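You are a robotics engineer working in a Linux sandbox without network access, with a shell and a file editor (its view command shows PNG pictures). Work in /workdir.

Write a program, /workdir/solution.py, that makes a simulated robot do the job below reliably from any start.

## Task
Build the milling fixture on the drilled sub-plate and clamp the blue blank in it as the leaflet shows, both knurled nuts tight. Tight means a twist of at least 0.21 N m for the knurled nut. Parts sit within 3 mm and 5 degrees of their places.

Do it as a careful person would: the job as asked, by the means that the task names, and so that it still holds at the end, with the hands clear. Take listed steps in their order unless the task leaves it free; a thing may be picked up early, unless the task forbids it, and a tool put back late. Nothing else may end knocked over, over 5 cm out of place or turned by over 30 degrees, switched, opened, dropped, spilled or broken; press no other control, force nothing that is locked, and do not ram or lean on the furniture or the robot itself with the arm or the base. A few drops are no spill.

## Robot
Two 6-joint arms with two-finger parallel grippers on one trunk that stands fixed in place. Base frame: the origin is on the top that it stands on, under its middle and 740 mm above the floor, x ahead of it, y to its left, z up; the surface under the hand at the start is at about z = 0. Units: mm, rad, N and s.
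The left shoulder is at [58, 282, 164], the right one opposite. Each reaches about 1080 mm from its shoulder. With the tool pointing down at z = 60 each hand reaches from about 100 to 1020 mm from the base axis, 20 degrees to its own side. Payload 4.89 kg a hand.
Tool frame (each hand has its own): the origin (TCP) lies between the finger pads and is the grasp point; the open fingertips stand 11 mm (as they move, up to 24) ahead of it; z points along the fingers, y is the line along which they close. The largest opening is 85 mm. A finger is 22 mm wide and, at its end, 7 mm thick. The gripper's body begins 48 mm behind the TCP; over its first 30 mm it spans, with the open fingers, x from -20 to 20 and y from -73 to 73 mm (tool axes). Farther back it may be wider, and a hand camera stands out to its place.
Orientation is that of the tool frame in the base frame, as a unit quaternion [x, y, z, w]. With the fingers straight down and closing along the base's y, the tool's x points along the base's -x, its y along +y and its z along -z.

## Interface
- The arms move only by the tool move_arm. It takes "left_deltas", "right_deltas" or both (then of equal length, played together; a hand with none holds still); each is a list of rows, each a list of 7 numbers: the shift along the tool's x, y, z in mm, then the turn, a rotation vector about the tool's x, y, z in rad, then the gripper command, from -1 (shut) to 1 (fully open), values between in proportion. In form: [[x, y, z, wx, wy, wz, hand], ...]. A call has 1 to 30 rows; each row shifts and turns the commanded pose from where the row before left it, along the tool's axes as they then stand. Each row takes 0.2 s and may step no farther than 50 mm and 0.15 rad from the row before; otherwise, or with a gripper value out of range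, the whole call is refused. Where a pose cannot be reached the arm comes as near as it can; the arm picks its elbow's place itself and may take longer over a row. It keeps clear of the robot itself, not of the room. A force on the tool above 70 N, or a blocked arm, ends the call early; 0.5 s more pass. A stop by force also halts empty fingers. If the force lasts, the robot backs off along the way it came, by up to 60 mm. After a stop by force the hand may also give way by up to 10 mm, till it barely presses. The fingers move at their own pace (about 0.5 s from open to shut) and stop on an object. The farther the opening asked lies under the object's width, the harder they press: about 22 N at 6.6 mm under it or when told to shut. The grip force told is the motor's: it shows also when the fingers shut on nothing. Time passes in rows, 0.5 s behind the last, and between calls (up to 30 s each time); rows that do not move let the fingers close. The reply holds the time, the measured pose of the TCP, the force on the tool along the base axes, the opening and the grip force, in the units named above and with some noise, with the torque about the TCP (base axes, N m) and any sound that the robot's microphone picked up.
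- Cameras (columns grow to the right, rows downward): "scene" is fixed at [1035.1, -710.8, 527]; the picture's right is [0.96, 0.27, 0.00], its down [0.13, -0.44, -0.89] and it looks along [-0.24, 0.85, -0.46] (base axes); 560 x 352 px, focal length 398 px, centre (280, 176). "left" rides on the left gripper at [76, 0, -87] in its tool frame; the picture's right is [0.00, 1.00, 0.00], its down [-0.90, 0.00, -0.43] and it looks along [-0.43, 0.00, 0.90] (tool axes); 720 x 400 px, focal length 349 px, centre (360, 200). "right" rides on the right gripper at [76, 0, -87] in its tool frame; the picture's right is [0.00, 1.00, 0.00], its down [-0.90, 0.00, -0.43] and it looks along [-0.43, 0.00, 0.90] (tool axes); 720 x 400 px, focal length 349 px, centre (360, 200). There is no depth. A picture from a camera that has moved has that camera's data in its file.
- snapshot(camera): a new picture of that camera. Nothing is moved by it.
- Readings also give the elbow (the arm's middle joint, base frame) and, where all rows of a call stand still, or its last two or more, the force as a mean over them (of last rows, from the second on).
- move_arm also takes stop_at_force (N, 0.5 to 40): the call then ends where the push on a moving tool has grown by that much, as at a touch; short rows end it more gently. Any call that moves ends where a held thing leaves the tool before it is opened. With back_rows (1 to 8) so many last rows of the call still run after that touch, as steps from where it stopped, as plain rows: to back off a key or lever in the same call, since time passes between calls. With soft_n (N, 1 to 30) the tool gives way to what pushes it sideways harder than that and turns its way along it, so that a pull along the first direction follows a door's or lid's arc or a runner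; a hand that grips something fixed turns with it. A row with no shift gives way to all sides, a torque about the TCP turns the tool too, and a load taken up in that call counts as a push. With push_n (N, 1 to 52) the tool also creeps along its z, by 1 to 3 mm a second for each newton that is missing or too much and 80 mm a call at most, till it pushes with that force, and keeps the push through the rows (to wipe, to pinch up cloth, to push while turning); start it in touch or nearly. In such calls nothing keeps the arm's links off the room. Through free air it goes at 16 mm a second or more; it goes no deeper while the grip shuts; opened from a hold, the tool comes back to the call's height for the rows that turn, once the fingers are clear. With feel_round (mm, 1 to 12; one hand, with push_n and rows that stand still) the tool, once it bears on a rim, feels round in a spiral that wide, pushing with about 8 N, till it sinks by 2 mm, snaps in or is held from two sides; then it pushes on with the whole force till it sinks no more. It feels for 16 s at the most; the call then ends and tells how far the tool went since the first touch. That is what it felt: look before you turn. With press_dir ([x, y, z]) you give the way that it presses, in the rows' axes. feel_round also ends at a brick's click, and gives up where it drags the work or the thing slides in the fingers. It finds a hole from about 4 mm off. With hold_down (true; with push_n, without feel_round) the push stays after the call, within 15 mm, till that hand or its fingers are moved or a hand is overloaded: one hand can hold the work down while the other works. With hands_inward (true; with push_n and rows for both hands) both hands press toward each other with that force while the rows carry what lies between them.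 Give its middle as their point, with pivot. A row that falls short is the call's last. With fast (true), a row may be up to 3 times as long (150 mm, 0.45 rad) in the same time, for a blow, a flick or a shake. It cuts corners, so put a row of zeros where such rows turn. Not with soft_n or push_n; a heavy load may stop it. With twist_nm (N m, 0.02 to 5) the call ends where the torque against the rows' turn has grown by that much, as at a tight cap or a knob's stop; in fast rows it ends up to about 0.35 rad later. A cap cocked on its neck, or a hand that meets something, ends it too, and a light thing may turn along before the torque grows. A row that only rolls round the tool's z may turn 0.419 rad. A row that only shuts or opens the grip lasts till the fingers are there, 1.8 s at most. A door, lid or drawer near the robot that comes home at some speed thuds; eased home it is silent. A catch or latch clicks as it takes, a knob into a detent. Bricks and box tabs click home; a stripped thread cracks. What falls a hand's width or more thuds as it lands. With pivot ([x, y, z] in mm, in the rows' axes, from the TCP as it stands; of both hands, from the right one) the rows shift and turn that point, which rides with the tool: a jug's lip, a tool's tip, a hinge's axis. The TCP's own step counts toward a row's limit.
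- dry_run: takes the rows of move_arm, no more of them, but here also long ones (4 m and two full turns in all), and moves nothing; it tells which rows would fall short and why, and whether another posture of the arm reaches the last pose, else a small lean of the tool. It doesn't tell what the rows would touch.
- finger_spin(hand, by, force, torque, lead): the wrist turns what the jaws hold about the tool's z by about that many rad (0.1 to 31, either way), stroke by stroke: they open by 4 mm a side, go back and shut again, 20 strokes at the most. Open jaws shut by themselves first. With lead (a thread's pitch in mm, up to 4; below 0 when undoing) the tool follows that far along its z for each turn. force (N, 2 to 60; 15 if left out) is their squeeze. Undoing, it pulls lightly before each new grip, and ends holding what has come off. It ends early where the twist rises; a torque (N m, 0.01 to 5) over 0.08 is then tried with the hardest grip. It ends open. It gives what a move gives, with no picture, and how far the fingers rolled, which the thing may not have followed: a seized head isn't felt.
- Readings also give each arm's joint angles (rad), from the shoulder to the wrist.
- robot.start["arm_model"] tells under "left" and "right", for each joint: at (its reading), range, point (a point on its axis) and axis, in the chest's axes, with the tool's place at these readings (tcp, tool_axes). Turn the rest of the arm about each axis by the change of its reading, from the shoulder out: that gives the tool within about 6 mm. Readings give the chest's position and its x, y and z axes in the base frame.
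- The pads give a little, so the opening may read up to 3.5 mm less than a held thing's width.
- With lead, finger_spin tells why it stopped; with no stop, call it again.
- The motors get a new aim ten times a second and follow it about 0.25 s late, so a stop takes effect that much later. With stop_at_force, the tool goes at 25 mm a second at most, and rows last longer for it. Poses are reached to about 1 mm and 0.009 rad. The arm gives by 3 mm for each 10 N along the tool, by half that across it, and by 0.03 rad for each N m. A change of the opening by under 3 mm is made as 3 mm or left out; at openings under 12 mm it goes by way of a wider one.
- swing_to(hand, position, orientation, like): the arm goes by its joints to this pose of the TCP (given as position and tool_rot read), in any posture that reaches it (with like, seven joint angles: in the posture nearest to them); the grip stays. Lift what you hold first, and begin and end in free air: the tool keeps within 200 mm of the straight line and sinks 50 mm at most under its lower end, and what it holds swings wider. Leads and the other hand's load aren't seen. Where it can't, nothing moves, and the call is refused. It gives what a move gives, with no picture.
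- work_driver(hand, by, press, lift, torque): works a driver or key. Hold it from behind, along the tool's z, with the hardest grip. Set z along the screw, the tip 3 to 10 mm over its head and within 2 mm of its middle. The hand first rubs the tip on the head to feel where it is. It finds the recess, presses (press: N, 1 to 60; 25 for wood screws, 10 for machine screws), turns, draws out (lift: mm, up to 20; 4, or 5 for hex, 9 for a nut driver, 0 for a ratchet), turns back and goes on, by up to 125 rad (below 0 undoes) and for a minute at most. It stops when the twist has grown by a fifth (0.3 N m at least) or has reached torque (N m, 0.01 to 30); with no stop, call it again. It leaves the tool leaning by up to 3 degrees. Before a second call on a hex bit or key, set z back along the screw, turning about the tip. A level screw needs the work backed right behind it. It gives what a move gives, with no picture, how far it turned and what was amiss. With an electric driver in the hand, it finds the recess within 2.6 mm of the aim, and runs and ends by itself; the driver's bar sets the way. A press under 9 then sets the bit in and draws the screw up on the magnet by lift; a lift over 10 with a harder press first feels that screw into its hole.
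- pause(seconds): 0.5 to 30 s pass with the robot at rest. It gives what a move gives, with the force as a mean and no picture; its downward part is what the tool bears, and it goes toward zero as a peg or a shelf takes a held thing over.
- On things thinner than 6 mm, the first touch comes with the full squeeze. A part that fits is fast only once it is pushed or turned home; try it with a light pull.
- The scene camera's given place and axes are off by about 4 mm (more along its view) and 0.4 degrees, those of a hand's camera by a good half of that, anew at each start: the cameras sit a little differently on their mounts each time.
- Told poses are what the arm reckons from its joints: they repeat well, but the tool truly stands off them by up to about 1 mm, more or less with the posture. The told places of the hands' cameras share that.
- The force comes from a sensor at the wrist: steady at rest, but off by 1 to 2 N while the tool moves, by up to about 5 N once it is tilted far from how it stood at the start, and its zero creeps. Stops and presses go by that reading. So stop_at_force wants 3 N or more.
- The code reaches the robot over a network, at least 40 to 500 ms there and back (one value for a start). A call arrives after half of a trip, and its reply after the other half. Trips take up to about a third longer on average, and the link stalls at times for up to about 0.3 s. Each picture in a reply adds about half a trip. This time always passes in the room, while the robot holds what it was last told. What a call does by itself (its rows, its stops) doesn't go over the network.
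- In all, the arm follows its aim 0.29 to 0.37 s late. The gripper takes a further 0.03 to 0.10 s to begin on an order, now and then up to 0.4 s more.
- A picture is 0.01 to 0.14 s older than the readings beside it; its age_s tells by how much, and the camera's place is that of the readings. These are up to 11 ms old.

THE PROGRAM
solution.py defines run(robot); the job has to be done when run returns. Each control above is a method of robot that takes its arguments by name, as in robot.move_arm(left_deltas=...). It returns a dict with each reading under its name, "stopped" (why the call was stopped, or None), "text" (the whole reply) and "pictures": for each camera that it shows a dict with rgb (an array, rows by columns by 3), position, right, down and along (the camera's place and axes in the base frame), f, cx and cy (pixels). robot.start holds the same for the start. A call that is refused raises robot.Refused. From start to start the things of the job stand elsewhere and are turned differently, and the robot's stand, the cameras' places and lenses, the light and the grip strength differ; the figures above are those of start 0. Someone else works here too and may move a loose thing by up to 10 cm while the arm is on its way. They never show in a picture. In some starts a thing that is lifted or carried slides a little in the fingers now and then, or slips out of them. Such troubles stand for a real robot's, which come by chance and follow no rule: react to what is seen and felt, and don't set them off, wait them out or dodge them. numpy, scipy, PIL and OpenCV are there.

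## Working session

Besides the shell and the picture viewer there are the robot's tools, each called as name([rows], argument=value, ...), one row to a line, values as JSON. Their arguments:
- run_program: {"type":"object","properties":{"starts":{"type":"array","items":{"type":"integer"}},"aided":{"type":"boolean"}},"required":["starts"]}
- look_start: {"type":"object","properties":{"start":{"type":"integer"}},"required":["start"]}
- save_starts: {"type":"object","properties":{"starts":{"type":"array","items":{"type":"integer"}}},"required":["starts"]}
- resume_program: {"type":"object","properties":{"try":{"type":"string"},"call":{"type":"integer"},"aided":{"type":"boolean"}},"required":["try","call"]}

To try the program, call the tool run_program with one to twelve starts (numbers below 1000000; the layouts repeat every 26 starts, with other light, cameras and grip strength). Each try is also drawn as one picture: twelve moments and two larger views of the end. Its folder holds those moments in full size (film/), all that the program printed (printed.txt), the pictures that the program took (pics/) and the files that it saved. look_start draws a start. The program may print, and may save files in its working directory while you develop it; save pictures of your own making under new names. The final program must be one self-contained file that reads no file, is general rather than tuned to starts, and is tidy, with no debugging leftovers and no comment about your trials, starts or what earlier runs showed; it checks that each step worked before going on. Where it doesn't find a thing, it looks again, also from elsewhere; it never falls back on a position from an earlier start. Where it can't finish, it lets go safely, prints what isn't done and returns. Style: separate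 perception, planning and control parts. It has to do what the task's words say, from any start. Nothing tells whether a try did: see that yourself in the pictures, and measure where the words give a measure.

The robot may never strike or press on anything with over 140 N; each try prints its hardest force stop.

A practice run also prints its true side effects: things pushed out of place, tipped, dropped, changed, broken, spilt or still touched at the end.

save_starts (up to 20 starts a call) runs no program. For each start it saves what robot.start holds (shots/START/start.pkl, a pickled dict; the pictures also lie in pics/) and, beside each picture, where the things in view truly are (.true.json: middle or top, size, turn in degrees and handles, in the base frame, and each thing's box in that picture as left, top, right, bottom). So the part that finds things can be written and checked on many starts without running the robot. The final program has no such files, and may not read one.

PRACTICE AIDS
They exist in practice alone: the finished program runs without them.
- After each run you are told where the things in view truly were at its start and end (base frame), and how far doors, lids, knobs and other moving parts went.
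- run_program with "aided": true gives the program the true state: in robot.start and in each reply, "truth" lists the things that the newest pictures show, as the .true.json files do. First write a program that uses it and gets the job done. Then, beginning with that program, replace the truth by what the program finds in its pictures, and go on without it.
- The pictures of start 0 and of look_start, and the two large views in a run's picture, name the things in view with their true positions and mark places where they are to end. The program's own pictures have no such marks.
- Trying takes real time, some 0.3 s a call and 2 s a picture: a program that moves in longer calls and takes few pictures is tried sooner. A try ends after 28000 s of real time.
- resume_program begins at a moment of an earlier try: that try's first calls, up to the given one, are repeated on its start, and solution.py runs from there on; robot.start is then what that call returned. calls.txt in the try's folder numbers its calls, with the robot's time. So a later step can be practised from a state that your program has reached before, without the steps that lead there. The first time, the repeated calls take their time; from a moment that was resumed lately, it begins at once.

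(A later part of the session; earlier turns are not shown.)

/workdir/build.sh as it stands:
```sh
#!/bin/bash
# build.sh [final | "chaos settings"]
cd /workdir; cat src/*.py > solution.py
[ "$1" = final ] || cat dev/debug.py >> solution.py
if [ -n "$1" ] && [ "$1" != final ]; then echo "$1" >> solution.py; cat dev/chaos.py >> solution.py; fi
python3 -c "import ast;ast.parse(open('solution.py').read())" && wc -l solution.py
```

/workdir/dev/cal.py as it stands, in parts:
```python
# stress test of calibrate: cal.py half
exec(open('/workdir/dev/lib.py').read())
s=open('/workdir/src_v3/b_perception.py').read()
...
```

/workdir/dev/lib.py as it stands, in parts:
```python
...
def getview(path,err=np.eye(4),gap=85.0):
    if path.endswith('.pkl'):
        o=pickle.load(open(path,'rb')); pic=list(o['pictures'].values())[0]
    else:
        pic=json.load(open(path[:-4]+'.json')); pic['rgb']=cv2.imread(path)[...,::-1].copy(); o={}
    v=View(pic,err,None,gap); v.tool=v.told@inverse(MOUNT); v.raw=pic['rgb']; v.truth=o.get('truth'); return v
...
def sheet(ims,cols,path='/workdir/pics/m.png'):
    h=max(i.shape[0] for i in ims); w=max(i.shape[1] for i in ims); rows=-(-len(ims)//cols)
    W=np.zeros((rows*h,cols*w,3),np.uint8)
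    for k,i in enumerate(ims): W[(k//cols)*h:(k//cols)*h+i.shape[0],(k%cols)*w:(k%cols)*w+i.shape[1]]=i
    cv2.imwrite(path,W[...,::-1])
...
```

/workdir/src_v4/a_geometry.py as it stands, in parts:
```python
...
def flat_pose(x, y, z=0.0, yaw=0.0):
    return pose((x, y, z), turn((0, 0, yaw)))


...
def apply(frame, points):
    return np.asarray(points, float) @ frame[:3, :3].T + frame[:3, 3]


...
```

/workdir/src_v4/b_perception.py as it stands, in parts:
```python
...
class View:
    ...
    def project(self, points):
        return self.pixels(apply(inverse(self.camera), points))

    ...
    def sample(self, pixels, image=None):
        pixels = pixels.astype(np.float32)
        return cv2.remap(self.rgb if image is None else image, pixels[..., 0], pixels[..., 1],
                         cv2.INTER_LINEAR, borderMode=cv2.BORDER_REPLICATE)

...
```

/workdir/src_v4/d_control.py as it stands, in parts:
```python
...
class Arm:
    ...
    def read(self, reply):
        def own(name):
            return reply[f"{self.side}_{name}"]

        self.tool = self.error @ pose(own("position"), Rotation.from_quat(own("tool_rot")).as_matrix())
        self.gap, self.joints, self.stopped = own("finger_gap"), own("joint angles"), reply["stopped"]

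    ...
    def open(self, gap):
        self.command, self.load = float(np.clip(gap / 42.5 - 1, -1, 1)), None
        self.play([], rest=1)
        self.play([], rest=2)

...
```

```bash
cd /workdir && sed -n 330,620p src/b_perception.py
```

```text
def find_rack(view):
    """The red rack that holds the pegs, or None."""
    for frame, length, width in blobs(view, view.palette.classes(view)[2], RACK_TOP / 2):
        if 150 < length < 230 and 70 < width < 130:
            frame, quality = locate(view, "rack", frame, [], 14, deg(4))
            if quality > GOOD_FIT:
                return Body("rack", frame)
    return None


def find_pegs(view, rack, counts):
    """The pegs that stand in the rack; the more intricate kinds claim their places first."""
    holes = [rack.pose @ pose((*at, RACK_TOP)) for at in RACK_HOLES]
    found = []
    for kind in ("post", "pin", "button"):
        fits = sorted((locate(view, kind, hole, [rack], 4.0) for hole in holes), key=lambda fit: -fit[1])
        wanted = len(found) + counts[kind]
        for frame, quality in fits:
            if len(found) < wanted and quality > GOOD_FIT and all(apart(frame, b.pose) > 25 for b in found):
                found.append(Body(kind, frame))
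    return found


def accounted_for(view, bodies):
    """The pixels in which the fingers and the known bodies explain any edge."""
    flat = [body for body in bodies if body.kind in ("plate", "rack", "blank")]
    mask = view.hand_mask(2.5)
    for body in bodies:
        before = [other for other in flat if other is not body and other.middle[2] > body.middle[2] + 10]
        own = footprint(view, [body], 2, slice(body in flat, None)).astype(np.uint8)
        edges = view.visible_edges(body.shape, body.pose, before) if body in flat else ()
        if len(edges):
            ends = [view.project(apply(body.pose, edges[:, :3] + half * edges[:, 3:])) for half in (-0.6, 0.6)]
            cv2.polylines(own, np.round(np.stack(ends, 1)).astype(np.int32), False, 1, 5)
            for rim in (apply(body.pose, mark[:, :3]) for mark in body.shape.marks):
                if view.shows(rim, before).all():
                    cv2.fillConvexPoly(own, np.round(view.project(rim)).astype(np.int32), 1)
        if body not in flat and not view.shows(apply(body.pose, body.shape.skin), before).any():
            continue
        mask |= own > 0
    return mask


def table_outline(bare):
    """The pixels within the table's edges, from those that have its colour."""
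    bare = cv2.morphologyEx(bare.astype(np.uint8), cv2.MORPH_OPEN, np.ones((13, 13), np.uint8))
    if bare.any():
        cv2.fillConvexPoly(bare, cv2.convexHull(cv2.findNonZero(bare)), 1)
    return cv2.erode(bare, np.ones((3, 3), np.uint8)) > 0


def find_strays(view, bodies):
    """Points where something small shows that is not a known body, the most distinct first."""
    grey, blue, _ = view.palette.classes(view)
    known, covered = accounted_for(view, bodies), footprint(view, bodies, 2)
    edges = (view.edge_maps.max(0) > 0.7) & ~known
    coloured = (grey | blue) & ~covered & ~known & table_outline(~(grey | blue | known))
    mask = cv2.morphologyEx(((edges & covered) | coloured).astype(np.uint8),
                            cv2.MORPH_CLOSE, cv2.getStructuringElement(cv2.MORPH_ELLIPSE, (11, 11)))
    found = []
    for contour in cv2.findContours(mask, cv2.RETR_LIST, cv2.CHAIN_APPROX_SIMPLE)[0]:
        if cv2.contourArea(contour, True) >= 0 or contour.min() < 1 or np.any(contour > view.size - 2):
            continue
        patch = cv2.drawContours(np.zeros_like(mask), [contour], 0, 1, -1)
        bulk = cv2.moments(cv2.distanceTransform(patch, cv2.DIST_L2, 3) ** 2)
        centre = np.array([bulk["m10"], bulk["m01"]]) / bulk["m00"]
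        ray = np.array([view.on_level(centre, z) for z in np.arange(110.0, 7.0, -2.0)])
        landed = np.min([body.distance(ray) for body in bodies], axis=0) < 8
        point = ray[landed.argmax() if landed.any() else -1]
        scale, sides = np.linalg.norm(point - view.eye) / view.f, cv2.minAreaRect(contour)[1]
        if min(sides) * scale > 6 and 11 < max(sides) * scale < 190:
            found.append((edges[patch > 0].sum() * scale ** 2, point))
    return [point for weight, point in sorted(found, key=lambda item: -item[0]) if weight > 25]


@cache
def attitudes(kind):
    """Rotations that cover the ways in which a dropped part may come to lie."""
    if kind not in BLOCKS:
        return [turn((0, 0, yaw)) @ turn((0, tilt, 0)) for tilt in deg(np.arange(0, 181, 15))
                for yaw in np.linspace(0, 2 * np.pi, 1 + int(36 * np.sin(tilt)), endpoint=False)]
    rolls, yaws = ((0, 25, -25, 90), np.arange(0, 180, 4)) if kind == "blank" else (
        (0, 25, -25, 90, -90, 155, -155, 180), np.arange(0, 360, 6))
    tilts = list(itertools.product((0, 20, -20, 42, -42), rolls)) + [(-90, 0)]
    return [Rotation.from_euler("ZYX", (yaw, *tilt), degrees=True).as_matrix() for yaw in yaws for tilt in tilts]


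def identify(views, kind, point, bodies, guesses=()):
    """Fits a part that lies near a point, in any attitude, to views from several sides.

    Guesses are poses that are tried in any case. Returns the pose and the fit's quality.
    """
    shape, sharp, coarse = SHAPES[kind], [], []
    for view in views:
        known = accounted_for(view, bodies)
        sharp.append((view, (view.edge_maps.max(0) > 0.7) & ~known))
        coarse.append(copy(view))
        coarse[-1].edge_maps = np.array([cv2.GaussianBlur(layer, (0, 0), 1.2)
                                         for layer in np.where(known, np.float32(0.2), view.edge_maps)])
    near = [body for body in bodies if body.distance(point[None])[0] < 2 * shape.radius + 80]

    def agreement(frame, shifts, some_views):
        return sum(view.agreement(shape.outline(apply(inverse(frame), view.eye)), frame, shifts) for view in some_views)

    def rests(frames):
        gap = support_gap(shape, frames, near)
        return np.exp(-(np.minimum(gap, 0) / 5) ** 2) * (0.7 + 0.3 * np.exp(-(np.maximum(gap, 0) / 5) ** 2))

    def sideways(frame):
        shifts = grid(16 + 0.2 * shape.radius, 1.6)
        scores = agreement(frame, shifts, coarse[:1])
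        return shifted(frame, shifts[scores.argmax()]), scores.max()

    def in_depth(frame):
        ray = views[0].eye - apply(frame, shape.middle)
        shifts = (np.arange(3.0, 112.0, 1.5) - apply(frame, shape.middle)[2])[:, None] * ray / ray[2]
        scores = agreement(frame, shifts, coarse)
        best = np.argsort(-scores)[:8]
        scores = scores[best] * rests([shifted(frame, shift) for shift in shifts[best]])
        return shifted(frame, shifts[best[scores.argmax()]]), scores.max()

    def judged(frame):
        part = Body(kind, frame)
        return frame, rests([frame])[0] * np.mean([explains(view, novel, part, near) for view, novel in sharp])

    def polished(frame):
        for reaches in ((5, 4, 3), (3, 2, 2, 1.5)):
            spread = (3, 3, 3, 0.12, 0.12, 0.12 * (kind in BLOCKS))
            frame = refine(views, shape, frame, near, spread, frame[:3, :3], apply(frame, shape.middle), reaches)[0]
        return judged(frame)

    def settled(frame):
        frame = lowered(shape, squared(kind, frame), near)
        spread = (3, 3, 0, 0, 0, 0.1 * (kind in BLOCKS or not is_upright(frame)))
        frame, quality = judged(refine(views, shape, frame, near, spread, about=apply(frame, shape.middle))[0])
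        return frame, 1.15 * quality

    fits = [(pose(point - rotation @ shape.middle, rotation), 0.0) for rotation in attitudes(kind)]
    for stage, count in ((sideways, None), (in_depth, 250), (polished, 30)):
        fits = sorted((stage(frame) for frame, _ in fits[:count]), key=lambda fit: -fit[1])
    fits[1:] = map(settled, [*guesses, *(frame for frame, _ in fits[:8])])
    frame, quality = max(fits, key=lambda fit: fit[1])
    if kind == "post" and post_seems_reversed(views, frame, near) > 0:
        frame = frame @ END_FOR_END
    return standard(kind, frame), quality


END_FOR_END = pose((0, 0, 36), turn((np.pi, 0, 0)))


def post_seems_reversed(views, frame, bodies):
    """How much better a heel post's tip and shank fit the pictures when it is turned end for end."""
    def ends_fit(view, frame):
        frame = locate(view, "post", frame, bodies, 4.0, deg(4) * (not is_upright(frame)))[0]
        edges = view.visible_edges(SHAPES["post"], frame, bodies)
        ends = edges[np.hypot(edges[:, 0], edges[:, 1]) < 5]
        return on_edges(view, ends, frame).mean() if len(ends) > 4 else 0.0

    return np.mean([ends_fit(view, frame @ END_FOR_END) - ends_fit(view, frame) for view in views])


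def on_edges(view, edges, frame):
    """For each piece of an outline, how surely it lies on an edge of the picture."""
    offset, weight = nearest_edges(view, *view.edge_pixels(edges, inverse(view.camera) @ frame), 1.5)
    return weight * np.exp(-0.5 * (offset / 0.8) ** 2)


def explains(view, novel, part, bodies):
    """How well a part's outline lies on edges, and how few of the novel edges it leaves beside it."""
    outline = part.shape.outline(apply(inverse(part.pose), view.eye))
    edges = view.visible_edges(part.shape, part.pose, bodies)
    if len(edges) < 12:
        return 0.2
    matched = on_edges(view, edges, part.pose).sum() + 0.3 * (len(outline) - len(edges))
    covered = (novel & footprint(view, [part], 2)).sum() / (1.0 + (novel & footprint(view, [part], 10)).sum())
    return matched / len(outline) * covered


def turned_in_place(kind, frame, rotation):
    """The part turned about its middle to a new attitude."""
    middle = SHAPES[kind].middle
    return pose(apply(frame, middle) - rotation @ middle, rotation)


def standard(kind, frame):
    """Of the poses in which a part looks the same, the one with its z and then its x uppermost."""
    if kind in ("blank", "washer") and frame[2, 2] < 0:
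        frame = turned_in_place(kind, frame, frame[:3, :3] @ turn((np.pi, 0, 0)))
    if kind not in BLOCKS and not is_upright(frame):
        frame = frame @ flat_pose(0, 0, 0, np.arctan2(frame[2, 1], frame[2, 0]))
    return frame


def squared(kind, frame, within=deg(14)):
    """The part set square to the table if it nearly is."""
    frame = standard(kind, frame)
    axis = frame[:3, np.abs(frame[2, :3]).argmax()]
    if abs(axis[2]) < np.cos(within):
        return frame
    return turned_in_place(kind, frame, align(axis * np.sign(axis[2]), UP) @ frame[:3, :3])


def lowered(shape, frame, bodies):
    """The part moved up or down a little, to where it bears on something."""
    frames = [raised(frame, height) for height in np.arange(6.0, -5.0, -0.25)]
    sunk = support_gap(shape, frames, bodies) < -0.2
    return frames[sunk.argmax() - 1] if sunk.any() and not sunk[0] else frame


def line_support(view, stand, a, b):
    """How well a line of a stand lies on an edge, be it faint; None if the view shows little of it."""
    edges = segment(a, b, np.linalg.norm(b - a) / 40)
    edges = edges[view.shows(apply(stand.pose, edges[:, :3]), [stand])]
    if len(edges) < 7:
        return None
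    pixels, normals = view.edge_pixels(edges, inverse(view.camera) @ stand.pose)
    spots = pixels[None] + np.arange(-1.5, 1.6, 0.5)[:, None, None] * normals
    change = np.median(view.sample(spots + normals) - view.sample(spots - normals), axis=1)
    steady = edge_support(2.5 * np.linalg.norm(change, axis=1).max() / (view.sample(spots).mean() + 45))
    return float(min(steady, edge_support(2.5 * view.contrast(spots, normals[None]).max(0)).mean()))


def stand_quality(view, frame, least_lines):
    """How well the weakest of a stand's lines lie on edges, and whether its top edge ends where it should."""
    stand = Body("stand", frame)
    lines = [share for share in (line_support(view, stand, *line) for line in STAND_LINES) if share is not None]
    ends = [[line_support(view, stand, *(STAND_TOP + side * np.outer(span, STAND_SIDE)))
             for span in ((0.75, 0.93), (1.07, 1.25))] for side in (-1, 1)]
    ends = [within - beyond for within, beyond in ends if None not in (within, beyond)]
    if len(lines) < least_lines or not ends:
        return 0.0
    return float(np.mean(sorted(lines)[:3]) * np.clip(0.4 + 1.5 * np.mean(ends), 0, 1))


def refit_stand(views, frame, least_lines=3):
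    """Fits a stand that is about at this pose. Returns its pose and the fit's quality in the worst view."""
    for _ in range(2):
        frame = refine(views, SHAPES["stand"], frame, [], (8, 8, 0.05, 0, 0, 0.03), reaches=(5, 4, 3, 2))[0]
    return frame, min(stand_quality(view, frame, least_lines) for view in views)


def find_stand(view, others):
    """The pose of the leaflet stand that the view shows best, from its long level edges, and the fit's quality."""
    grey = np.clip(view.rgb.mean(2), 0, 255).astype(np.uint8)
    segments = cv2.createLineSegmentDetector().detect(grey)[0]
    segments = np.zeros((0, 2, 2)) if segments is None else segments.reshape(-1, 2, 2)
    segments = segments[np.argsort(-np.linalg.norm(segments[:, 0] - segments[:, 1], axis=1))[:30]]
    shape, guesses = SHAPES["stand"], []
    for ends, edge in itertools.product(segments, (STAND_TOP, STAND_FOOT, STAND_HEEL)):
        a, b = view.on_level(ends, edge[2])
        spare = STAND_SIDE[1] + 15 - np.linalg.norm(b - a) / 2
        for quarter in (-1, 1) if 0 < spare < 185 else ():
            yaw = np.arctan2(b[1] - a[1], b[0] - a[0]) + quarter * np.pi / 2
            slides = np.linspace(-spare, spare, 101)[:, None] * unit(b - a)
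            guesses.append(best_shift(view, shape, flat_pose(*(a + b) / 2, yaw) @ pose(-edge), [], slides))
    plausible = [frame for frame, _ in sorted(guesses, key=lambda guess: -guess[1])
                 if view.shows(apply(frame, STAND_TOP + np.outer((-0.8, 0.8), STAND_SIDE))).all()
                 and all(other.distance(apply(frame, shape.skin)).min() > 5 for other in others)]
    fits = [refit_stand([view], frame, 4) for frame in plausible[:12]]
    return max(fits, key=lambda fit: fit[1], default=(None, 0.0))


def find_held(view, load):
    """Where a held part sits in the tool frame, even if it has slid down, and the fit's quality.

    One view does not tell depth, so a small offset is laid to the grasp and a large one to a slide.
    """
    axes, grasp = view.tool[:3, :3], view.tool @ load.pose
    pads = apply(view.tool, (0, 0, fingertip(view.gap) - 6))
    spread = (1.0, 0.4, 0.3, 0.002, 0.0004 * load.shape.radius, 0.004)

    def fitted(slide):
        guess = raised(grasp, -slide)
        frame, quality = refine([view], load.shape, guess, [], spread, axes, pads, (8, 5, 4, 3, 2, 1.5))
        offset = (apply(frame @ inverse(guess), pads) - pads) @ axes[:, 0]
        doubt = 0.16 + 0.06 * offset ** 2 if slide else 0.025 * offset ** 2
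        return quality - doubt, frame, quality

    slides = (0, 3, 4.5, 6, 8, 10, 12, 14) if load.kind in BLOCKS or unit(view.eye - pads)[2] < 0.9 else (0,)
    _, frame, quality = max(map(fitted, slides), key=lambda fit: fit[0])
    return inverse(view.tool) @ frame, quality
```

```bash
cd /workdir && ./build.sh final && cp solution.py solution_final_b.py && rm -rf src_v5 && cp -r src src_v5 && awk 'length>120' solution.py | wc -l && python3 -m pyflakes solution.py 2>/dev/null; grep -n -i "dev\|debug\|trial\|open(\"\|open('\|pickle\|truth" solution.py
```

```text
2162 solution.py
0
468:    standard deviation before the fit. Returns the parameters and the share of edges matched.
```

run_program(starts=[24,25,11,195,197,199,201,208,211,215,216,220], aided=false)

```text
start 24: the program ran to its end; ended at 1438 s after 537 calls; force stops 0; side effects: none; picture: runs/038_start24/film.png
truly, at the start (base frame, mm): heel post middle [815.0, -256.0, 34.0], turned -180.0 degrees; heel post middle [815.0, -212.0, 34.0], turned -180.0 degrees; locating pin middle [815.0, -168.0, 26.0], turned -180.0 degrees; locating pin middle [815.0, -124.0, 26.0], turned -180.0 degrees; rest button middle [865.0, -256.0, 18.0], turned -180.0 degrees; rest button middle [865.0, -212.0, 18.0], turned -180.0 degrees; rest button middle [865.0, -168.0, 18.0], turned -180.0 degrees; milling blank middle [981.0, 151.0, 12.0], turned 97.0 degrees; strap clamp middle [766.0, 357.0, 6.0], turned 91.0 degrees; thick washer middle [858.0, 303.0, 4.0], turned -162.0 degrees; strap clamp middle [813.0, 389.0, 6.0], turned 92.0 degrees; thick washer middle [943.0, 370.0, 4.0], turned 147.0 degrees; knurled nut middle [959.0, 261.0, 9.0], turned 178.0 degrees; knurled nut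 middle [984.0, 315.0, 9.0], turned -154.0 degrees; leaflet middle [546.0, 245.0, 133.0], turned 107.0 degrees; leaflet middle [214.0, 110.0, 133.0], turned -90.0 degrees
truly, at the end (base frame, mm): heel post middle [835.0, -18.0, 40.0], turned -120.0 degrees; heel post middle [835.0, 238.0, 40.0], turned 166.0 degrees; rest button middle [819.0, 52.0, 24.0], turned 45.0 degrees; milling blank middle [836.0, 109.0, 48.0], turned 90.0 degrees; strap clamp middle [836.0, 13.0, 66.0], turned -90.0 degrees; thick washer middle [835.0, 19.0, 76.0], turned 138.0 degrees; strap clamp middle [835.0, 206.0, 66.0], turned 90.0 degrees; thick washer middle [835.0, 202.0, 76.0], turned 147.0 degrees; knurled nut middle [835.0, 18.0, 89.0], turned 117.0 degrees; knurled nut middle [835.0, 202.0, 89.0], turned 157.0 degrees; leaflet middle [547.0, 249.0, 133.0], turned 107.0 degrees
truly, parts that move: brown mailer tuck flap turns from 90 (shut) to 0 (open) degrees: -0 at the start, -0 to -0 on the way, -0 at the end
Done: the fixture is built and both nuts are tight.

start 25: the program ran to its end; ended at 1453 s after 511 calls; force stops 0; side effects: none; picture: runs/038_start25/film.png
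truly, at the start (base frame, mm): heel post middle [815.0, -256.0, 34.0], turned -180.0 degrees; heel post middle [815.0, -212.0, 34.0], turned -180.0 degrees; locating pin middle [815.0, -168.0, 26.0], turned -180.0 degrees; locating pin middle [815.0, -124.0, 26.0], turned -180.0 degrees; rest button middle [865.0, -256.0, 18.0], turned -180.0 degrees; rest button middle [865.0, -212.0, 18.0], turned -180.0 degrees; rest button middle [865.0, -168.0, 18.0], turned -180.0 degrees; milling blank middle [977.0, 139.0, 12.0], turned 77.0 degrees; strap clamp middle [740.0, 413.0, 6.0], turned 79.0 degrees; thick washer middle [969.0, 352.0, 4.0], turned 149.0 degrees; strap clamp middle [813.0, 419.0, 6.0], turned 97.0 degrees; thick washer middle [894.0, 355.0, 4.0], turned -158.0 degrees; knurled nut middle [936.0, 257.0, 9.0], turned 161.0 degrees; knurled nut middle [1024.0, 409.0, 9.0], turned 161.0 degrees; leaflet middle [587.0, 191.0, 133.0], turned 90.0 degrees
truly, at the end (base frame, mm): heel post middle [835.0, -18.0, 40.0], turned -60.0 degrees; heel post middle [835.0, 238.0, 40.0], turned 179.0 degrees; rest button middle [819.0, 52.0, 24.0], turned 46.0 degrees; milling blank middle [836.0, 110.0, 48.0], turned 90.0 degrees; strap clamp middle [835.0, 207.0, 66.0], turned 90.0 degrees; strap clamp middle [835.0, 14.0, 66.0], turned -90.0 degrees; thick washer middle [836.0, 18.0, 76.0], turned -174.0 degrees; knurled nut middle [835.0, 18.0, 89.0], turned 103.0 degrees; knurled nut middle [835.0, 202.0, 89.0], turned -32.0 degrees; leaflet middle [583.0, 194.0, 133.0], turned 91.0 degrees
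truly, parts that move: brown mailer tuck flap turns from 90 (shut) to 0 (open) degrees: -0 at the start, -0 to -0 on the way, -0 at the end
Done: the fixture is built and both nuts are tight.

start 11: the simulator could not run this start; take another

start 195: the program ran to its end; ended at 1317 s after 536 calls; force stops 0; side effects: none; picture: runs/038_start195/film.png
truly, at the start (base frame, mm): heel post middle [815.0, -256.0, 34.0], turned -180.0 degrees; heel post middle [815.0, -212.0, 34.0], turned -180.0 degrees; locating pin middle [815.0, -168.0, 26.0], turned -180.0 degrees; locating pin middle [815.0, -124.0, 26.0], turned -180.0 degrees; rest button middle [865.0, -256.0, 18.0], turned -180.0 degrees; rest button middle [865.0, -212.0, 18.0], turned -180.0 degrees; rest button middle [865.0, -168.0, 18.0], turned -180.0 degrees; milling blank middle [986.0, 38.0, 12.0], turned 114.0 degrees; strap clamp middle [724.0, 389.0, 6.0], turned 54.0 degrees; thick washer middle [858.0, 318.0, 4.0], turned -167.0 degrees; strap clamp middle [705.0, 282.0, 6.0], turned 89.0 degrees; thick washer middle [838.0, 453.0, 4.0], turned -148.0 degrees; knurled nut middle [978.0, 282.0, 9.0], turned 178.0 degrees; knurled nut middle [940.0, 336.0, 9.0], turned 156.0 degrees; leaflet middle [561.0, 48.0, 133.0], turned 95.0 degrees; leaflet middle [214.0, 110.0, 133.0], turned -90.0 degrees
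truly, at the end (base frame, mm): heel post middle [835.0, -18.0, 40.0], turned -120.0 degrees; heel post middle [835.0, 238.0, 40.0], turned 164.0 degrees; rest button middle [819.0, 52.0, 24.0], turned 165.0 degrees; milling blank middle [834.0, 110.0, 48.0], turned 90.0 degrees; strap clamp middle [835.0, 207.0, 66.0], turned 89.0 degrees; thick washer middle [835.0, 18.0, 76.0], turned 179.0 degrees; strap clamp middle [836.0, 13.0, 66.0], turned -90.0 degrees; thick washer middle [835.0, 202.0, 76.0], turned -164.0 degrees; knurled nut middle [835.0, 18.0, 89.0], turned 125.0 degrees; knurled nut middle [835.0, 202.0, 89.0], turned 112.0 degrees
truly, parts that move: brown mailer tuck flap turns from 90 (shut) to 0 (open) degrees: -0 at the start, -0 to -0 on the way, -0 at the end
Done: the fixture is built and both nuts are tight.

start 197: the program ran to its end; ended at 1556 s after 579 calls; force stops 0; side effects: none; picture: runs/038_start197/film.png
truly, at the start (base frame, mm): heel post middle [815.0, -256.0, 34.0], turned -180.0 degrees; heel post middle [815.0, -212.0, 34.0], turned -180.0 degrees; locating pin middle [815.0, -168.0, 26.0], turned -180.0 degrees; locating pin middle [815.0, -124.0, 26.0], turned -180.0 degrees; rest button middle [865.0, -256.0, 18.0], turned -180.0 degrees; rest button middle [865.0, -212.0, 18.0], turned -180.0 degrees; rest button middle [865.0, -168.0, 18.0], turned -180.0 degrees; milling blank middle [1000.0, 147.0, 12.0], turned 90.0 degrees; strap clamp middle [754.0, 371.0, 6.0], turned 102.0 degrees; thick washer middle [752.0, 294.0, 4.0], turned -150.0 degrees; strap clamp middle [822.0, 391.0, 6.0], turned 109.0 degrees; thick washer middle [907.0, 448.0, 4.0], turned 150.0 degrees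; knurled nut middle [953.0, 262.0, 9.0], turned -154.0 degrees; knurled nut middle [991.0, 446.0, 9.0], turned -169.0 degrees; leaflet middle [533.0, 190.0, 133.0], turned 98.0 degrees; leaflet middle [214.0, 110.0, 133.0], turned -90.0 degrees
truly, at the end (base frame, mm): heel post middle [835.0, -18.0, 40.0], turned -120.0 degrees; heel post middle [835.0, 238.0, 40.0], turned 180.0 degrees; rest button middle [819.0, 52.0, 24.0], turned 61.0 degrees; milling blank middle [836.0, 110.0, 48.0], turned 90.0 degrees; strap clamp middle [834.0, 13.0, 66.0], turned -90.0 degrees; thick washer middle [835.0, 17.0, 76.0], turned -165.0 degrees; strap clamp middle [834.0, 207.0, 66.0], turned 88.0 degrees; thick washer middle [836.0, 202.0, 76.0], turned 136.0 degrees; knurled nut middle [835.0, 18.0, 89.0], turned 145.0 degrees; knurled nut middle [835.0, 202.0, 89.0], turned 148.0 degrees; leaflet middle [531.0, 192.0, 133.0], turned 98.0 degrees
Trying again: the fingers missed the strap.
Done: the fixture is built and both nuts are tight.

start 199: the program ran to its end; ended at 1274 s after 525 calls; force stops 0; side effects: none; picture: runs/038_start199/film.png
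truly, at the start (base frame, mm): heel post middle [815.0, -256.0, 34.0], turned -180.0 degrees; heel post middle [815.0, -212.0, 34.0], turned -180.0 degrees; locating pin middle [815.0, -168.0, 26.0], turned -180.0 degrees; locating pin middle [815.0, -124.0, 26.0], turned -180.0 degrees; rest button middle [865.0, -256.0, 18.0], turned -180.0 degrees; rest button middle [865.0, -212.0, 18.0], turned -180.0 degrees; rest button middle [865.0, -168.0, 18.0], turned -180.0 degrees; milling blank middle [996.0, 200.0, 12.0], turned 93.0 degrees; strap clamp middle [745.0, 399.0, 6.0], turned 71.0 degrees; thick washer middle [838.0, 319.0, 4.0], turned 166.0 degrees; strap clamp middle [812.0, 396.0, 6.0], turned 107.0 degrees; thick washer middle [954.0, 430.0, 4.0], turned -179.0 degrees; knurled nut middle [1001.0, 366.0, 9.0], turned 149.0 degrees; knurled nut middle [945.0, 327.0, 9.0], turned 160.0 degrees; leaflet middle [588.0, -19.0, 133.0], turned 71.0 degrees; leaflet middle [214.0, 110.0, 133.0], turned -90.0 degrees
truly, at the end (base frame, mm): heel post middle [835.0, -18.0, 40.0], turned -59.0 degrees; rest button middle [819.0, 52.0, 24.0], turned 46.0 degrees; milling blank middle [834.0, 110.0, 48.0], turned -90.0 degrees; strap clamp middle [836.0, 207.0, 66.0], turned 90.0 degrees; thick washer middle [834.0, 18.0, 76.0], turned 153.0 degrees; strap clamp middle [834.0, 13.0, 66.0], turned -90.0 degrees; thick washer middle [835.0, 203.0, 76.0], turned 166.0 degrees; knurled nut middle [835.0, 202.0, 89.0], turned -44.0 degrees; knurled nut middle [835.0, 18.0, 89.0], turned 102.0 degrees
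truly, parts that move: brown mailer tuck flap turns from 90 (shut) to 0 (open) degrees: -0 at the start, -0 to -0 on the way, -0 at the end
Done: the fixture is built and both nuts are tight.

start 201: the program ran to its end; ended at 1541 s after 558 calls; force stops 0; side effects: none; picture: runs/038_start201/film.png
truly, at the start (base frame, mm): heel post middle [815.0, -256.0, 34.0], turned -180.0 degrees; heel post middle [815.0, -212.0, 34.0], turned -180.0 degrees; locating pin middle [815.0, -168.0, 26.0], turned -180.0 degrees; locating pin middle [815.0, -124.0, 26.0], turned -180.0 degrees; rest button middle [865.0, -256.0, 18.0], turned -180.0 degrees; rest button middle [865.0, -212.0, 18.0], turned -180.0 degrees; rest button middle [865.0, -168.0, 18.0], turned -180.0 degrees; milling blank middle [979.0, 72.0, 12.0], turned 94.0 degrees; strap clamp middle [718.0, 325.0, 6.0], turned 91.0 degrees; thick washer middle [973.0, 272.0, 4.0], turned -167.0 degrees; strap clamp middle [798.0, 336.0, 6.0], turned 74.0 degrees; thick washer middle [861.0, 376.0, 4.0], turned 162.0 degrees; knurled nut middle [935.0, 335.0, 9.0], turned -168.0 degrees; knurled nut middle [957.0, 433.0, 9.0], turned -172.0 degrees; leaflet middle [629.0, 34.0, 133.0], turned 105.0 degrees
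truly, at the end (base frame, mm): heel post middle [835.0, -18.0, 40.0], turned -45.0 degrees; heel post middle [835.0, 238.0, 40.0], turned -178.0 degrees; rest button middle [819.0, 52.0, 24.0], turned -167.0 degrees; rest button middle [835.0, 168.0, 24.0], turned -118.0 degrees; milling blank middle [835.0, 109.0, 48.0], turned -90.0 degrees; strap clamp middle [834.0, 207.0, 66.0], turned 89.0 degrees; thick washer middle [836.0, 18.0, 76.0], turned 179.0 degrees; strap clamp middle [835.0, 13.0, 66.0], turned -90.0 degrees; thick washer middle [835.0, 201.0, 76.0], turned 162.0 degrees; knurled nut middle [835.0, 18.0, 89.0], turned 132.0 degrees; knurled nut middle [835.0, 202.0, 89.0], turned 128.0 degrees
truly, parts that move: brown mailer tuck flap turns from 90 (shut) to 0 (open) degrees: -0 at the start, -0 to -0 on the way, -0 at the end
Done: the fixture is built and both nuts are tight.

start 208: the program ran to its end; ended at 1474 s after 581 calls; force stops 0; side effects: none; picture: runs/038_start208/film.png
truly, at the start (base frame, mm): heel post middle [815.0, -256.0, 34.0], turned -180.0 degrees; heel post middle [815.0, -212.0, 34.0], turned -180.0 degrees; locating pin middle [815.0, -168.0, 26.0], turned -180.0 degrees; locating pin middle [815.0, -124.0, 26.0], turned -180.0 degrees; rest button middle [865.0, -256.0, 18.0], turned -180.0 degrees; rest button middle [865.0, -212.0, 18.0], turned -180.0 degrees; rest button middle [865.0, -168.0, 18.0], turned -180.0 degrees; milling blank middle [993.0, 107.0, 12.0], turned 75.0 degrees; strap clamp middle [723.0, 313.0, 6.0], turned 121.0 degrees; thick washer middle [933.0, 344.0, 4.0], turned 153.0 degrees; strap clamp middle [828.0, 408.0, 6.0], turned 97.0 degrees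; thick washer middle [930.0, 389.0, 4.0], turned 177.0 degrees; knurled nut middle [1000.0, 360.0, 9.0], turned -153.0 degrees; knurled nut middle [953.0, 289.0, 9.0], turned 158.0 degrees; leaflet middle [547.0, 125.0, 133.0], turned 83.0 degrees
truly, at the end (base frame, mm): heel post middle [835.0, -18.0, 40.0], turned -120.0 degrees; heel post middle [835.0, 238.0, 40.0], turned -180.0 degrees; rest button middle [819.0, 52.0, 24.0], turned 45.0 degrees; milling blank middle [835.0, 109.0, 48.0], turned 90.0 degrees; strap clamp middle [834.0, 13.0, 66.0], turned -90.0 degrees; thick washer middle [835.0, 17.0, 76.0], turned 138.0 degrees; strap clamp middle [835.0, 207.0, 66.0], turned 91.0 degrees; thick washer middle [836.0, 202.0, 76.0], turned 172.0 degrees; knurled nut middle [835.0, 202.0, 89.0], turned 14.0 degrees; knurled nut middle [835.0, 18.0, 89.0], turned 99.0 degrees
truly, parts that move: brown mailer tuck flap turns from 90 (shut) to 0 (open) degrees: -0 at the start, -0 to -0 on the way, -0 at the end
Trying again: the fingers missed the strap.
Done: the fixture is built and both nuts are tight.

start 211: the program ran to its end; ended at 1394 s after 554 calls; force stops 0; side effects: none; picture: runs/038_start211/film.png
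truly, at the start (base frame, mm): heel post middle [815.0, -256.0, 34.0], turned -180.0 degrees; heel post middle [815.0, -212.0, 34.0], turned -180.0 degrees; locating pin middle [815.0, -168.0, 26.0], turned -180.0 degrees; locating pin middle [815.0, -124.0, 26.0], turned -180.0 degrees; rest button middle [865.0, -256.0, 18.0], turned -180.0 degrees; rest button middle [865.0, -212.0, 18.0], turned -180.0 degrees; rest button middle [865.0, -168.0, 18.0], turned -180.0 degrees; milling blank middle [1003.0, 89.0, 12.0], turned 79.0 degrees; strap clamp middle [734.0, 387.0, 6.0], turned 105.0 degrees; thick washer middle [867.0, 330.0, 4.0], turned -165.0 degrees; strap clamp middle [797.0, 420.0, 6.0], turned 97.0 degrees; thick washer middle [937.0, 317.0, 4.0], turned 176.0 degrees; knurled nut middle [959.0, 250.0, 9.0], turned -144.0 degrees; knurled nut middle [971.0, 429.0, 9.0], turned -178.0 degrees; leaflet middle [574.0, 6.0, 133.0], turned 72.0 degrees
truly, at the end (base frame, mm): heel post middle [835.0, -18.0, 40.0], turned -59.0 degrees; heel post middle [835.0, 238.0, 40.0], turned 180.0 degrees; rest button middle [819.0, 52.0, 24.0], turned 45.0 degrees; milling blank middle [836.0, 110.0, 48.0], turned 90.0 degrees; strap clamp middle [835.0, 13.0, 66.0], turned -90.0 degrees; thick washer middle [835.0, 18.0, 76.0], turned -180.0 degrees; strap clamp middle [836.0, 207.0, 66.0], turned 91.0 degrees; thick washer middle [835.0, 201.0, 76.0], turned 175.0 degrees; knurled nut middle [835.0, 18.0, 89.0], turned 156.0 degrees; knurled nut middle [835.0, 202.0, 89.0], turned 119.0 degrees
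truly, parts that move: brown mailer tuck flap turns from 90 (shut) to 0 (open) degrees: -0 at the start, -0 to -0 on the way, -0 at the end
Done: the fixture is built and both nuts are tight.

start 215: the program ran to its end; ended at 1676 s after 687 calls; force stops 0; side effects: none; picture: runs/038_start215/film.png
truly, at the start (base frame, mm): heel post middle [815.0, -256.0, 34.0], turned -180.0 degrees; heel post middle [815.0, -212.0, 34.0], turned -180.0 degrees; locating pin middle [815.0, -168.0, 26.0], turned -180.0 degrees; locating pin middle [815.0, -124.0, 26.0], turned -180.0 degrees; rest button middle [865.0, -256.0, 18.0], turned -180.0 degrees; rest button middle [865.0, -212.0, 18.0], turned -180.0 degrees; rest button middle [865.0, -168.0, 18.0], turned -180.0 degrees; milling blank middle [960.0, 73.0, 12.0], turned 97.0 degrees; strap clamp middle [627.0, 344.0, 6.0], turned 99.0 degrees; thick washer middle [953.0, 317.0, 4.0], turned -172.0 degrees; strap clamp middle [741.0, 301.0, 6.0], turned 82.0 degrees; thick washer middle [980.0, 391.0, 4.0], turned -142.0 degrees; knurled nut middle [965.0, 257.0, 9.0], turned 179.0 degrees; knurled nut middle [818.0, 453.0, 9.0], turned 163.0 degrees; leaflet middle [620.0, -17.0, 133.0], turned 88.0 degrees
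truly, at the end (base frame, mm): heel post middle [835.0, -18.0, 40.0], turned 45.0 degrees; heel post middle [835.0, 238.0, 40.0], turned -176.0 degrees; rest button middle [819.0, 52.0, 24.0], turned 170.0 degrees; milling blank middle [835.0, 109.0, 48.0], turned 90.0 degrees; strap clamp middle [836.0, 207.0, 66.0], turned 90.0 degrees; thick washer middle [835.0, 18.0, 76.0], turned 175.0 degrees; strap clamp middle [836.0, 13.0, 66.0], turned -90.0 degrees; thick washer middle [835.0, 202.0, 76.0], turned -137.0 degrees; knurled nut middle [835.0, 18.0, 89.0], turned 105.0 degrees; knurled nut middle [835.0, 202.0, 89.0], turned 104.0 degrees
truly, parts that move: brown mailer tuck flap turns from 90 (shut) to 0 (open) degrees: -0 at the start, -0 to -0 on the way, -0 at the end
Trying again: the right arm was stopped on its way: stopped in row 12 (right hand): the held thing left the tool; the commanded pose is now the measured one.
Trying again: the left arm was stopped on its way: stopped in row 27 (left hand): the held thing left the tool; the commanded pose is now the measured one.
Trying again: the left arm was stopped on its way: stopped in row 5 (left hand): the held thing left the tool; the commanded pose is now the measured one.
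Done: the fixture is built and both nuts are tight.

start 216: the program ran to its end; ended at 1332 s after 536 calls; force stops 0; side effects: none; picture: runs/038_start216/film.png
truly, at the start (base frame, mm): heel post middle [815.0, -256.0, 34.0], turned -180.0 degrees; heel post middle [815.0, -212.0, 34.0], turned -180.0 degrees; locating pin middle [815.0, -168.0, 26.0], turned -180.0 degrees; locating pin middle [815.0, -124.0, 26.0], turned -180.0 degrees; rest button middle [865.0, -256.0, 18.0], turned -180.0 degrees; rest button middle [865.0, -212.0, 18.0], turned -180.0 degrees; rest button middle [865.0, -168.0, 18.0], turned -180.0 degrees; milling blank middle [1001.0, 38.0, 12.0], turned 80.0 degrees; strap clamp middle [740.0, 361.0, 6.0], turned 75.0 degrees; thick washer middle [886.0, 357.0, 4.0], turned -150.0 degrees; strap clamp middle [823.0, 364.0, 6.0], turned 78.0 degrees; thick washer middle [941.0, 423.0, 4.0], turned 165.0 degrees; knurled nut middle [942.0, 314.0, 9.0], turned -177.0 degrees; knurled nut middle [988.0, 400.0, 9.0], turned -177.0 degrees; leaflet middle [580.0, 209.0, 133.0], turned 84.0 degrees; leaflet middle [214.0, 110.0, 133.0], turned -90.0 degrees
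truly, at the end (base frame, mm): heel post middle [835.0, -18.0, 40.0], turned -120.0 degrees; heel post middle [835.0, 238.0, 40.0], turned 150.0 degrees; rest button middle [819.0, 52.0, 24.0], turned 60.0 degrees; milling blank middle [835.0, 109.0, 48.0], turned 90.0 degrees; strap clamp middle [835.0, 207.0, 66.0], turned 89.0 degrees; thick washer middle [835.0, 18.0, 76.0], turned -164.0 degrees; strap clamp middle [835.0, 13.0, 66.0], turned -91.0 degrees; thick washer middle [836.0, 202.0, 76.0], turned 151.0 degrees; knurled nut middle [835.0, 18.0, 89.0], turned 124.0 degrees; knurled nut middle [835.0, 202.0, 89.0], turned 139.0 degrees; leaflet middle [579.0, 209.0, 133.0], turned 84.0 degrees
truly, parts that move: brown mailer tuck flap turns from 90 (shut) to 0 (open) degrees: -0 at the start, -0 to -0 on the way, -0 at the end
Done: the fixture is built and both nuts are tight.

start 220: the program ran to its end; ended at 1465 s after 527 calls; force stops 0; side effects: none; picture: runs/038_start220/film.png
truly, at the start (base frame, mm): heel post middle [815.0, -256.0, 34.0], turned -180.0 degrees; heel post middle [815.0, -212.0, 34.0], turned -180.0 degrees; locating pin middle [815.0, -168.0, 26.0], turned -180.0 degrees; locating pin middle [815.0, -124.0, 26.0], turned -180.0 degrees; rest button middle [865.0, -256.0, 18.0], turned -180.0 degrees; rest button middle [865.0, -212.0, 18.0], turned -180.0 degrees; rest button middle [865.0, -168.0, 18.0], turned -180.0 degrees; milling blank middle [996.0, 49.0, 12.0], turned 111.0 degrees; strap clamp middle [702.0, 396.0, 6.0], turned 96.0 degrees; thick washer middle [945.0, 253.0, 4.0], turned 151.0 degrees; strap clamp middle [779.0, 412.0, 6.0], turned 64.0 degrees; thick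 washer middle [879.0, 374.0, 4.0], turned 169.0 degrees; knurled nut middle [1043.0, 327.0, 9.0], turned 177.0 degrees; knurled nut middle [960.0, 341.0, 9.0], turned 151.0 degrees; leaflet middle [551.0, 127.0, 133.0], turned 87.0 degrees
truly, at the end (base frame, mm): heel post middle [835.0, -18.0, 40.0], turned -120.0 degrees; heel post middle [835.0, 238.0, 40.0], turned 166.0 degrees; rest button middle [819.0, 52.0, 24.0], turned 61.0 degrees; rest button middle [835.0, 168.0, 24.0], turned 151.0 degrees; milling blank middle [835.0, 110.0, 48.0], turned 90.0 degrees; strap clamp middle [835.0, 207.0, 66.0], turned 90.0 degrees; thick washer middle [836.0, 18.0, 76.0], turned 134.0 degrees; strap clamp middle [834.0, 13.0, 66.0], turned -90.0 degrees; thick washer middle [834.0, 202.0, 76.0], turned 167.0 degrees; knurled nut middle [835.0, 202.0, 89.0], turned -19.0 degrees; knurled nut middle [835.0, 18.0, 89.0], turned 95.0 degrees
Done: the fixture is built and both nuts are tight.
```

View /workdir/runs/038_start199/film.png

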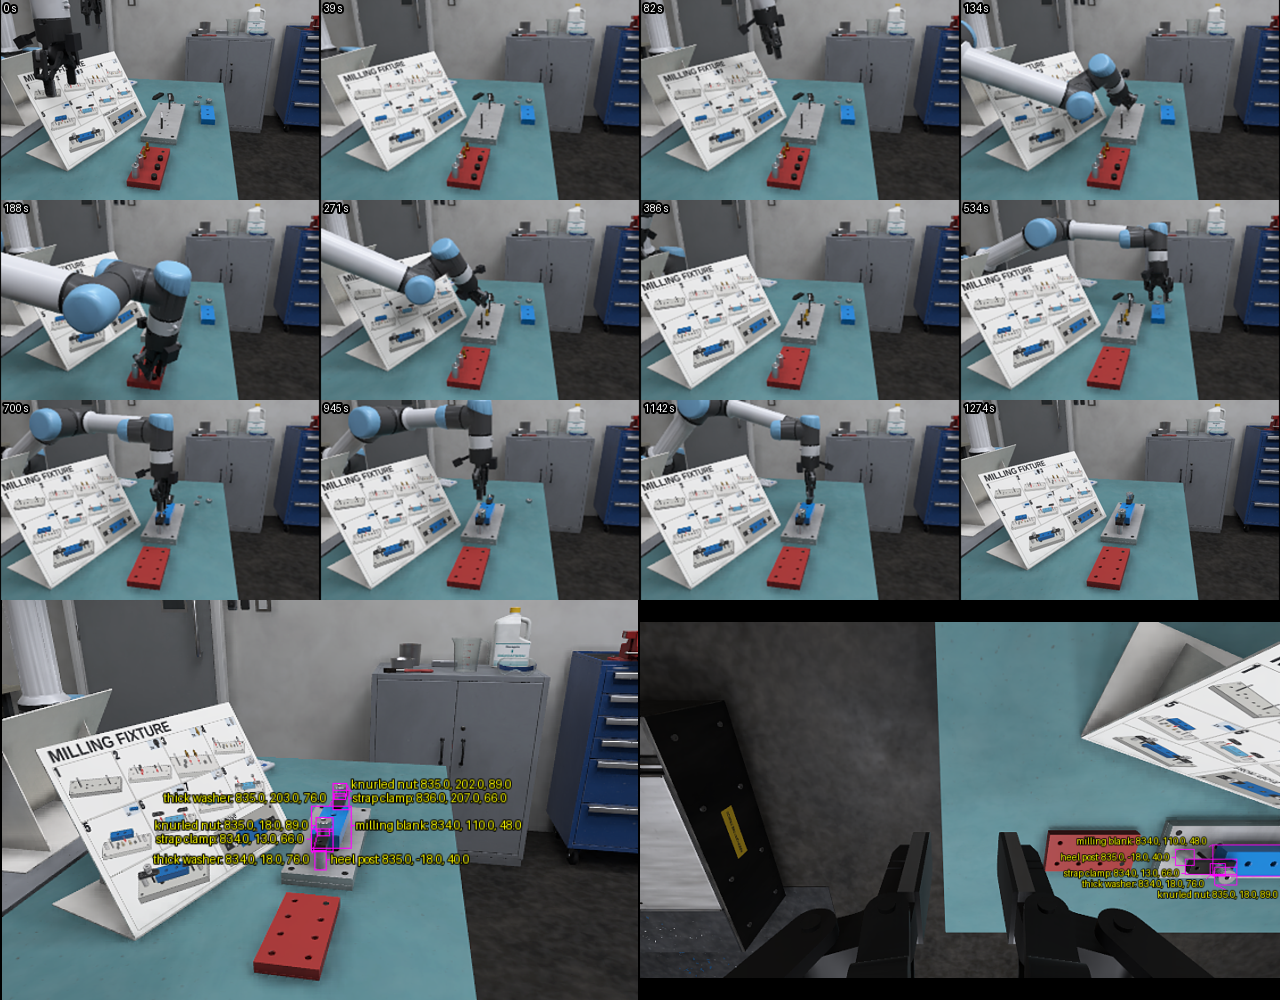

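```bash
cd /workdir && ls runs/038_start199 runs/038_start199/film && ls runs/038_start199/pics | tail -8 && for s in 24 25 195 197 199 201 208 211 215 216 220; do echo "== $s"; cut -c1-200 runs/038_start$s/printed.txt | grep -v "^truly"; done
```

```text
runs/038_start199:
calls.txt
film
film.png
pics
printed.txt
solution.py

runs/038_start199/film:
00_0s.png
01_39s.png
02_82s.png
03_134s.png
04_188s.png
05_271s.png
06_386s.png
07_534s.png
08_700s.png
09_945s.png
10_1142s.png
11_1274s.png
541_left.json
541_left.png
560_left.json
560_left.png
563_left.json
563_left.png
582_left.json
582_left.png
== 24
Done: the fixture is built and both nuts are tight.
== 25
Done: the fixture is built and both nuts are tight.
== 195
Done: the fixture is built and both nuts are tight.
== 197
Trying again: the fingers missed the strap.
Done: the fixture is built and both nuts are tight.
== 199
Done: the fixture is built and both nuts are tight.
== 201
Done: the fixture is built and both nuts are tight.
== 208
Trying again: the fingers missed the strap.
Done: the fixture is built and both nuts are tight.
== 211
Done: the fixture is built and both nuts are tight.
== 215
Trying again: the right arm was stopped on its way: stopped in row 12 (right hand): the held thing left the tool; the commanded pose is now the measured one.
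Trying again: the left arm was stopped on its way: stopped in row 27 (left hand): the held thing left the tool; the commanded pose is now the measured one.
Trying again: the left arm was stopped on its way: stopped in row 5 (left hand): the held thing left the tool; the commanded pose is now the measured one.
Done: the fixture is built and both nuts are tight.
== 216
Done: the fixture is built and both nuts are tight.
== 220
Done: the fixture is built and both nuts are tight.
```

```bash
cd /workdir && export OMP_NUM_THREADS=1 && cat > /tmp/chk.py <<'EOF'
exec(open('/workdir/dev/lib.py').read())
P=flat_pose(835,110,0,np.pi/2)
def crop(v,pts,w=400,h=200):
    px=v.project(pts); c=px.mean(0); a=px[1]-px[0]; s=w*0.92/np.linalg.norm(a); ang=np.degrees(np.arctan2(a[1],a[0]))
    M=cv2.getRotationMatrix2D(tuple(map(float,c)),ang,s); M[:,2]+=np.array([w/2,h/2])-c
    return cv2.warpAffine(v.raw,M,(w,h),flags=cv2.INTER_CUBIC)
pts=apply(P,[(-150,0,35),(150,0,35)])
A=[];Bs=[]
for s in (24,25,195,197,199,201,208,211,215,216,220):
    fs=sorted(glob.glob(f'/workdir/runs/038_start{s}/pics/*_left.png'),key=lambda f:int(f.split('/')[-1].split('_')[0]))
    vs=[getview(f) for f in fs]
    def blue(v):
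        px=v.project(apply(P,[(x,y,60) for x in (-12,0,12) for y in (-18,18)]))
        if not np.all((px>0)&(px<v.size)): return None
        c=v.sample(px[None])[0]; return np.median(c[:,2]/(c[:,0]+10))>2
    inview=[i for i,v in enumerate(vs) if np.all((v.project(pts)>-10)&(v.project(pts)<v.size+10)) and np.linalg.norm(v.eye-pts.mean(0))<620]
    last=max(inview)
    im=crop(vs[last],pts); cv2.putText(im,f'{s} {fs[last].split("/")[-1][:3]}/{fs[-1].split("/")[-1][:3]}',(4,14),0,.5,(255,255,0),1); A.append(im)
sheet(A,3)
EOF
python3 /tmp/chk.py
```

```text
(no output)
```

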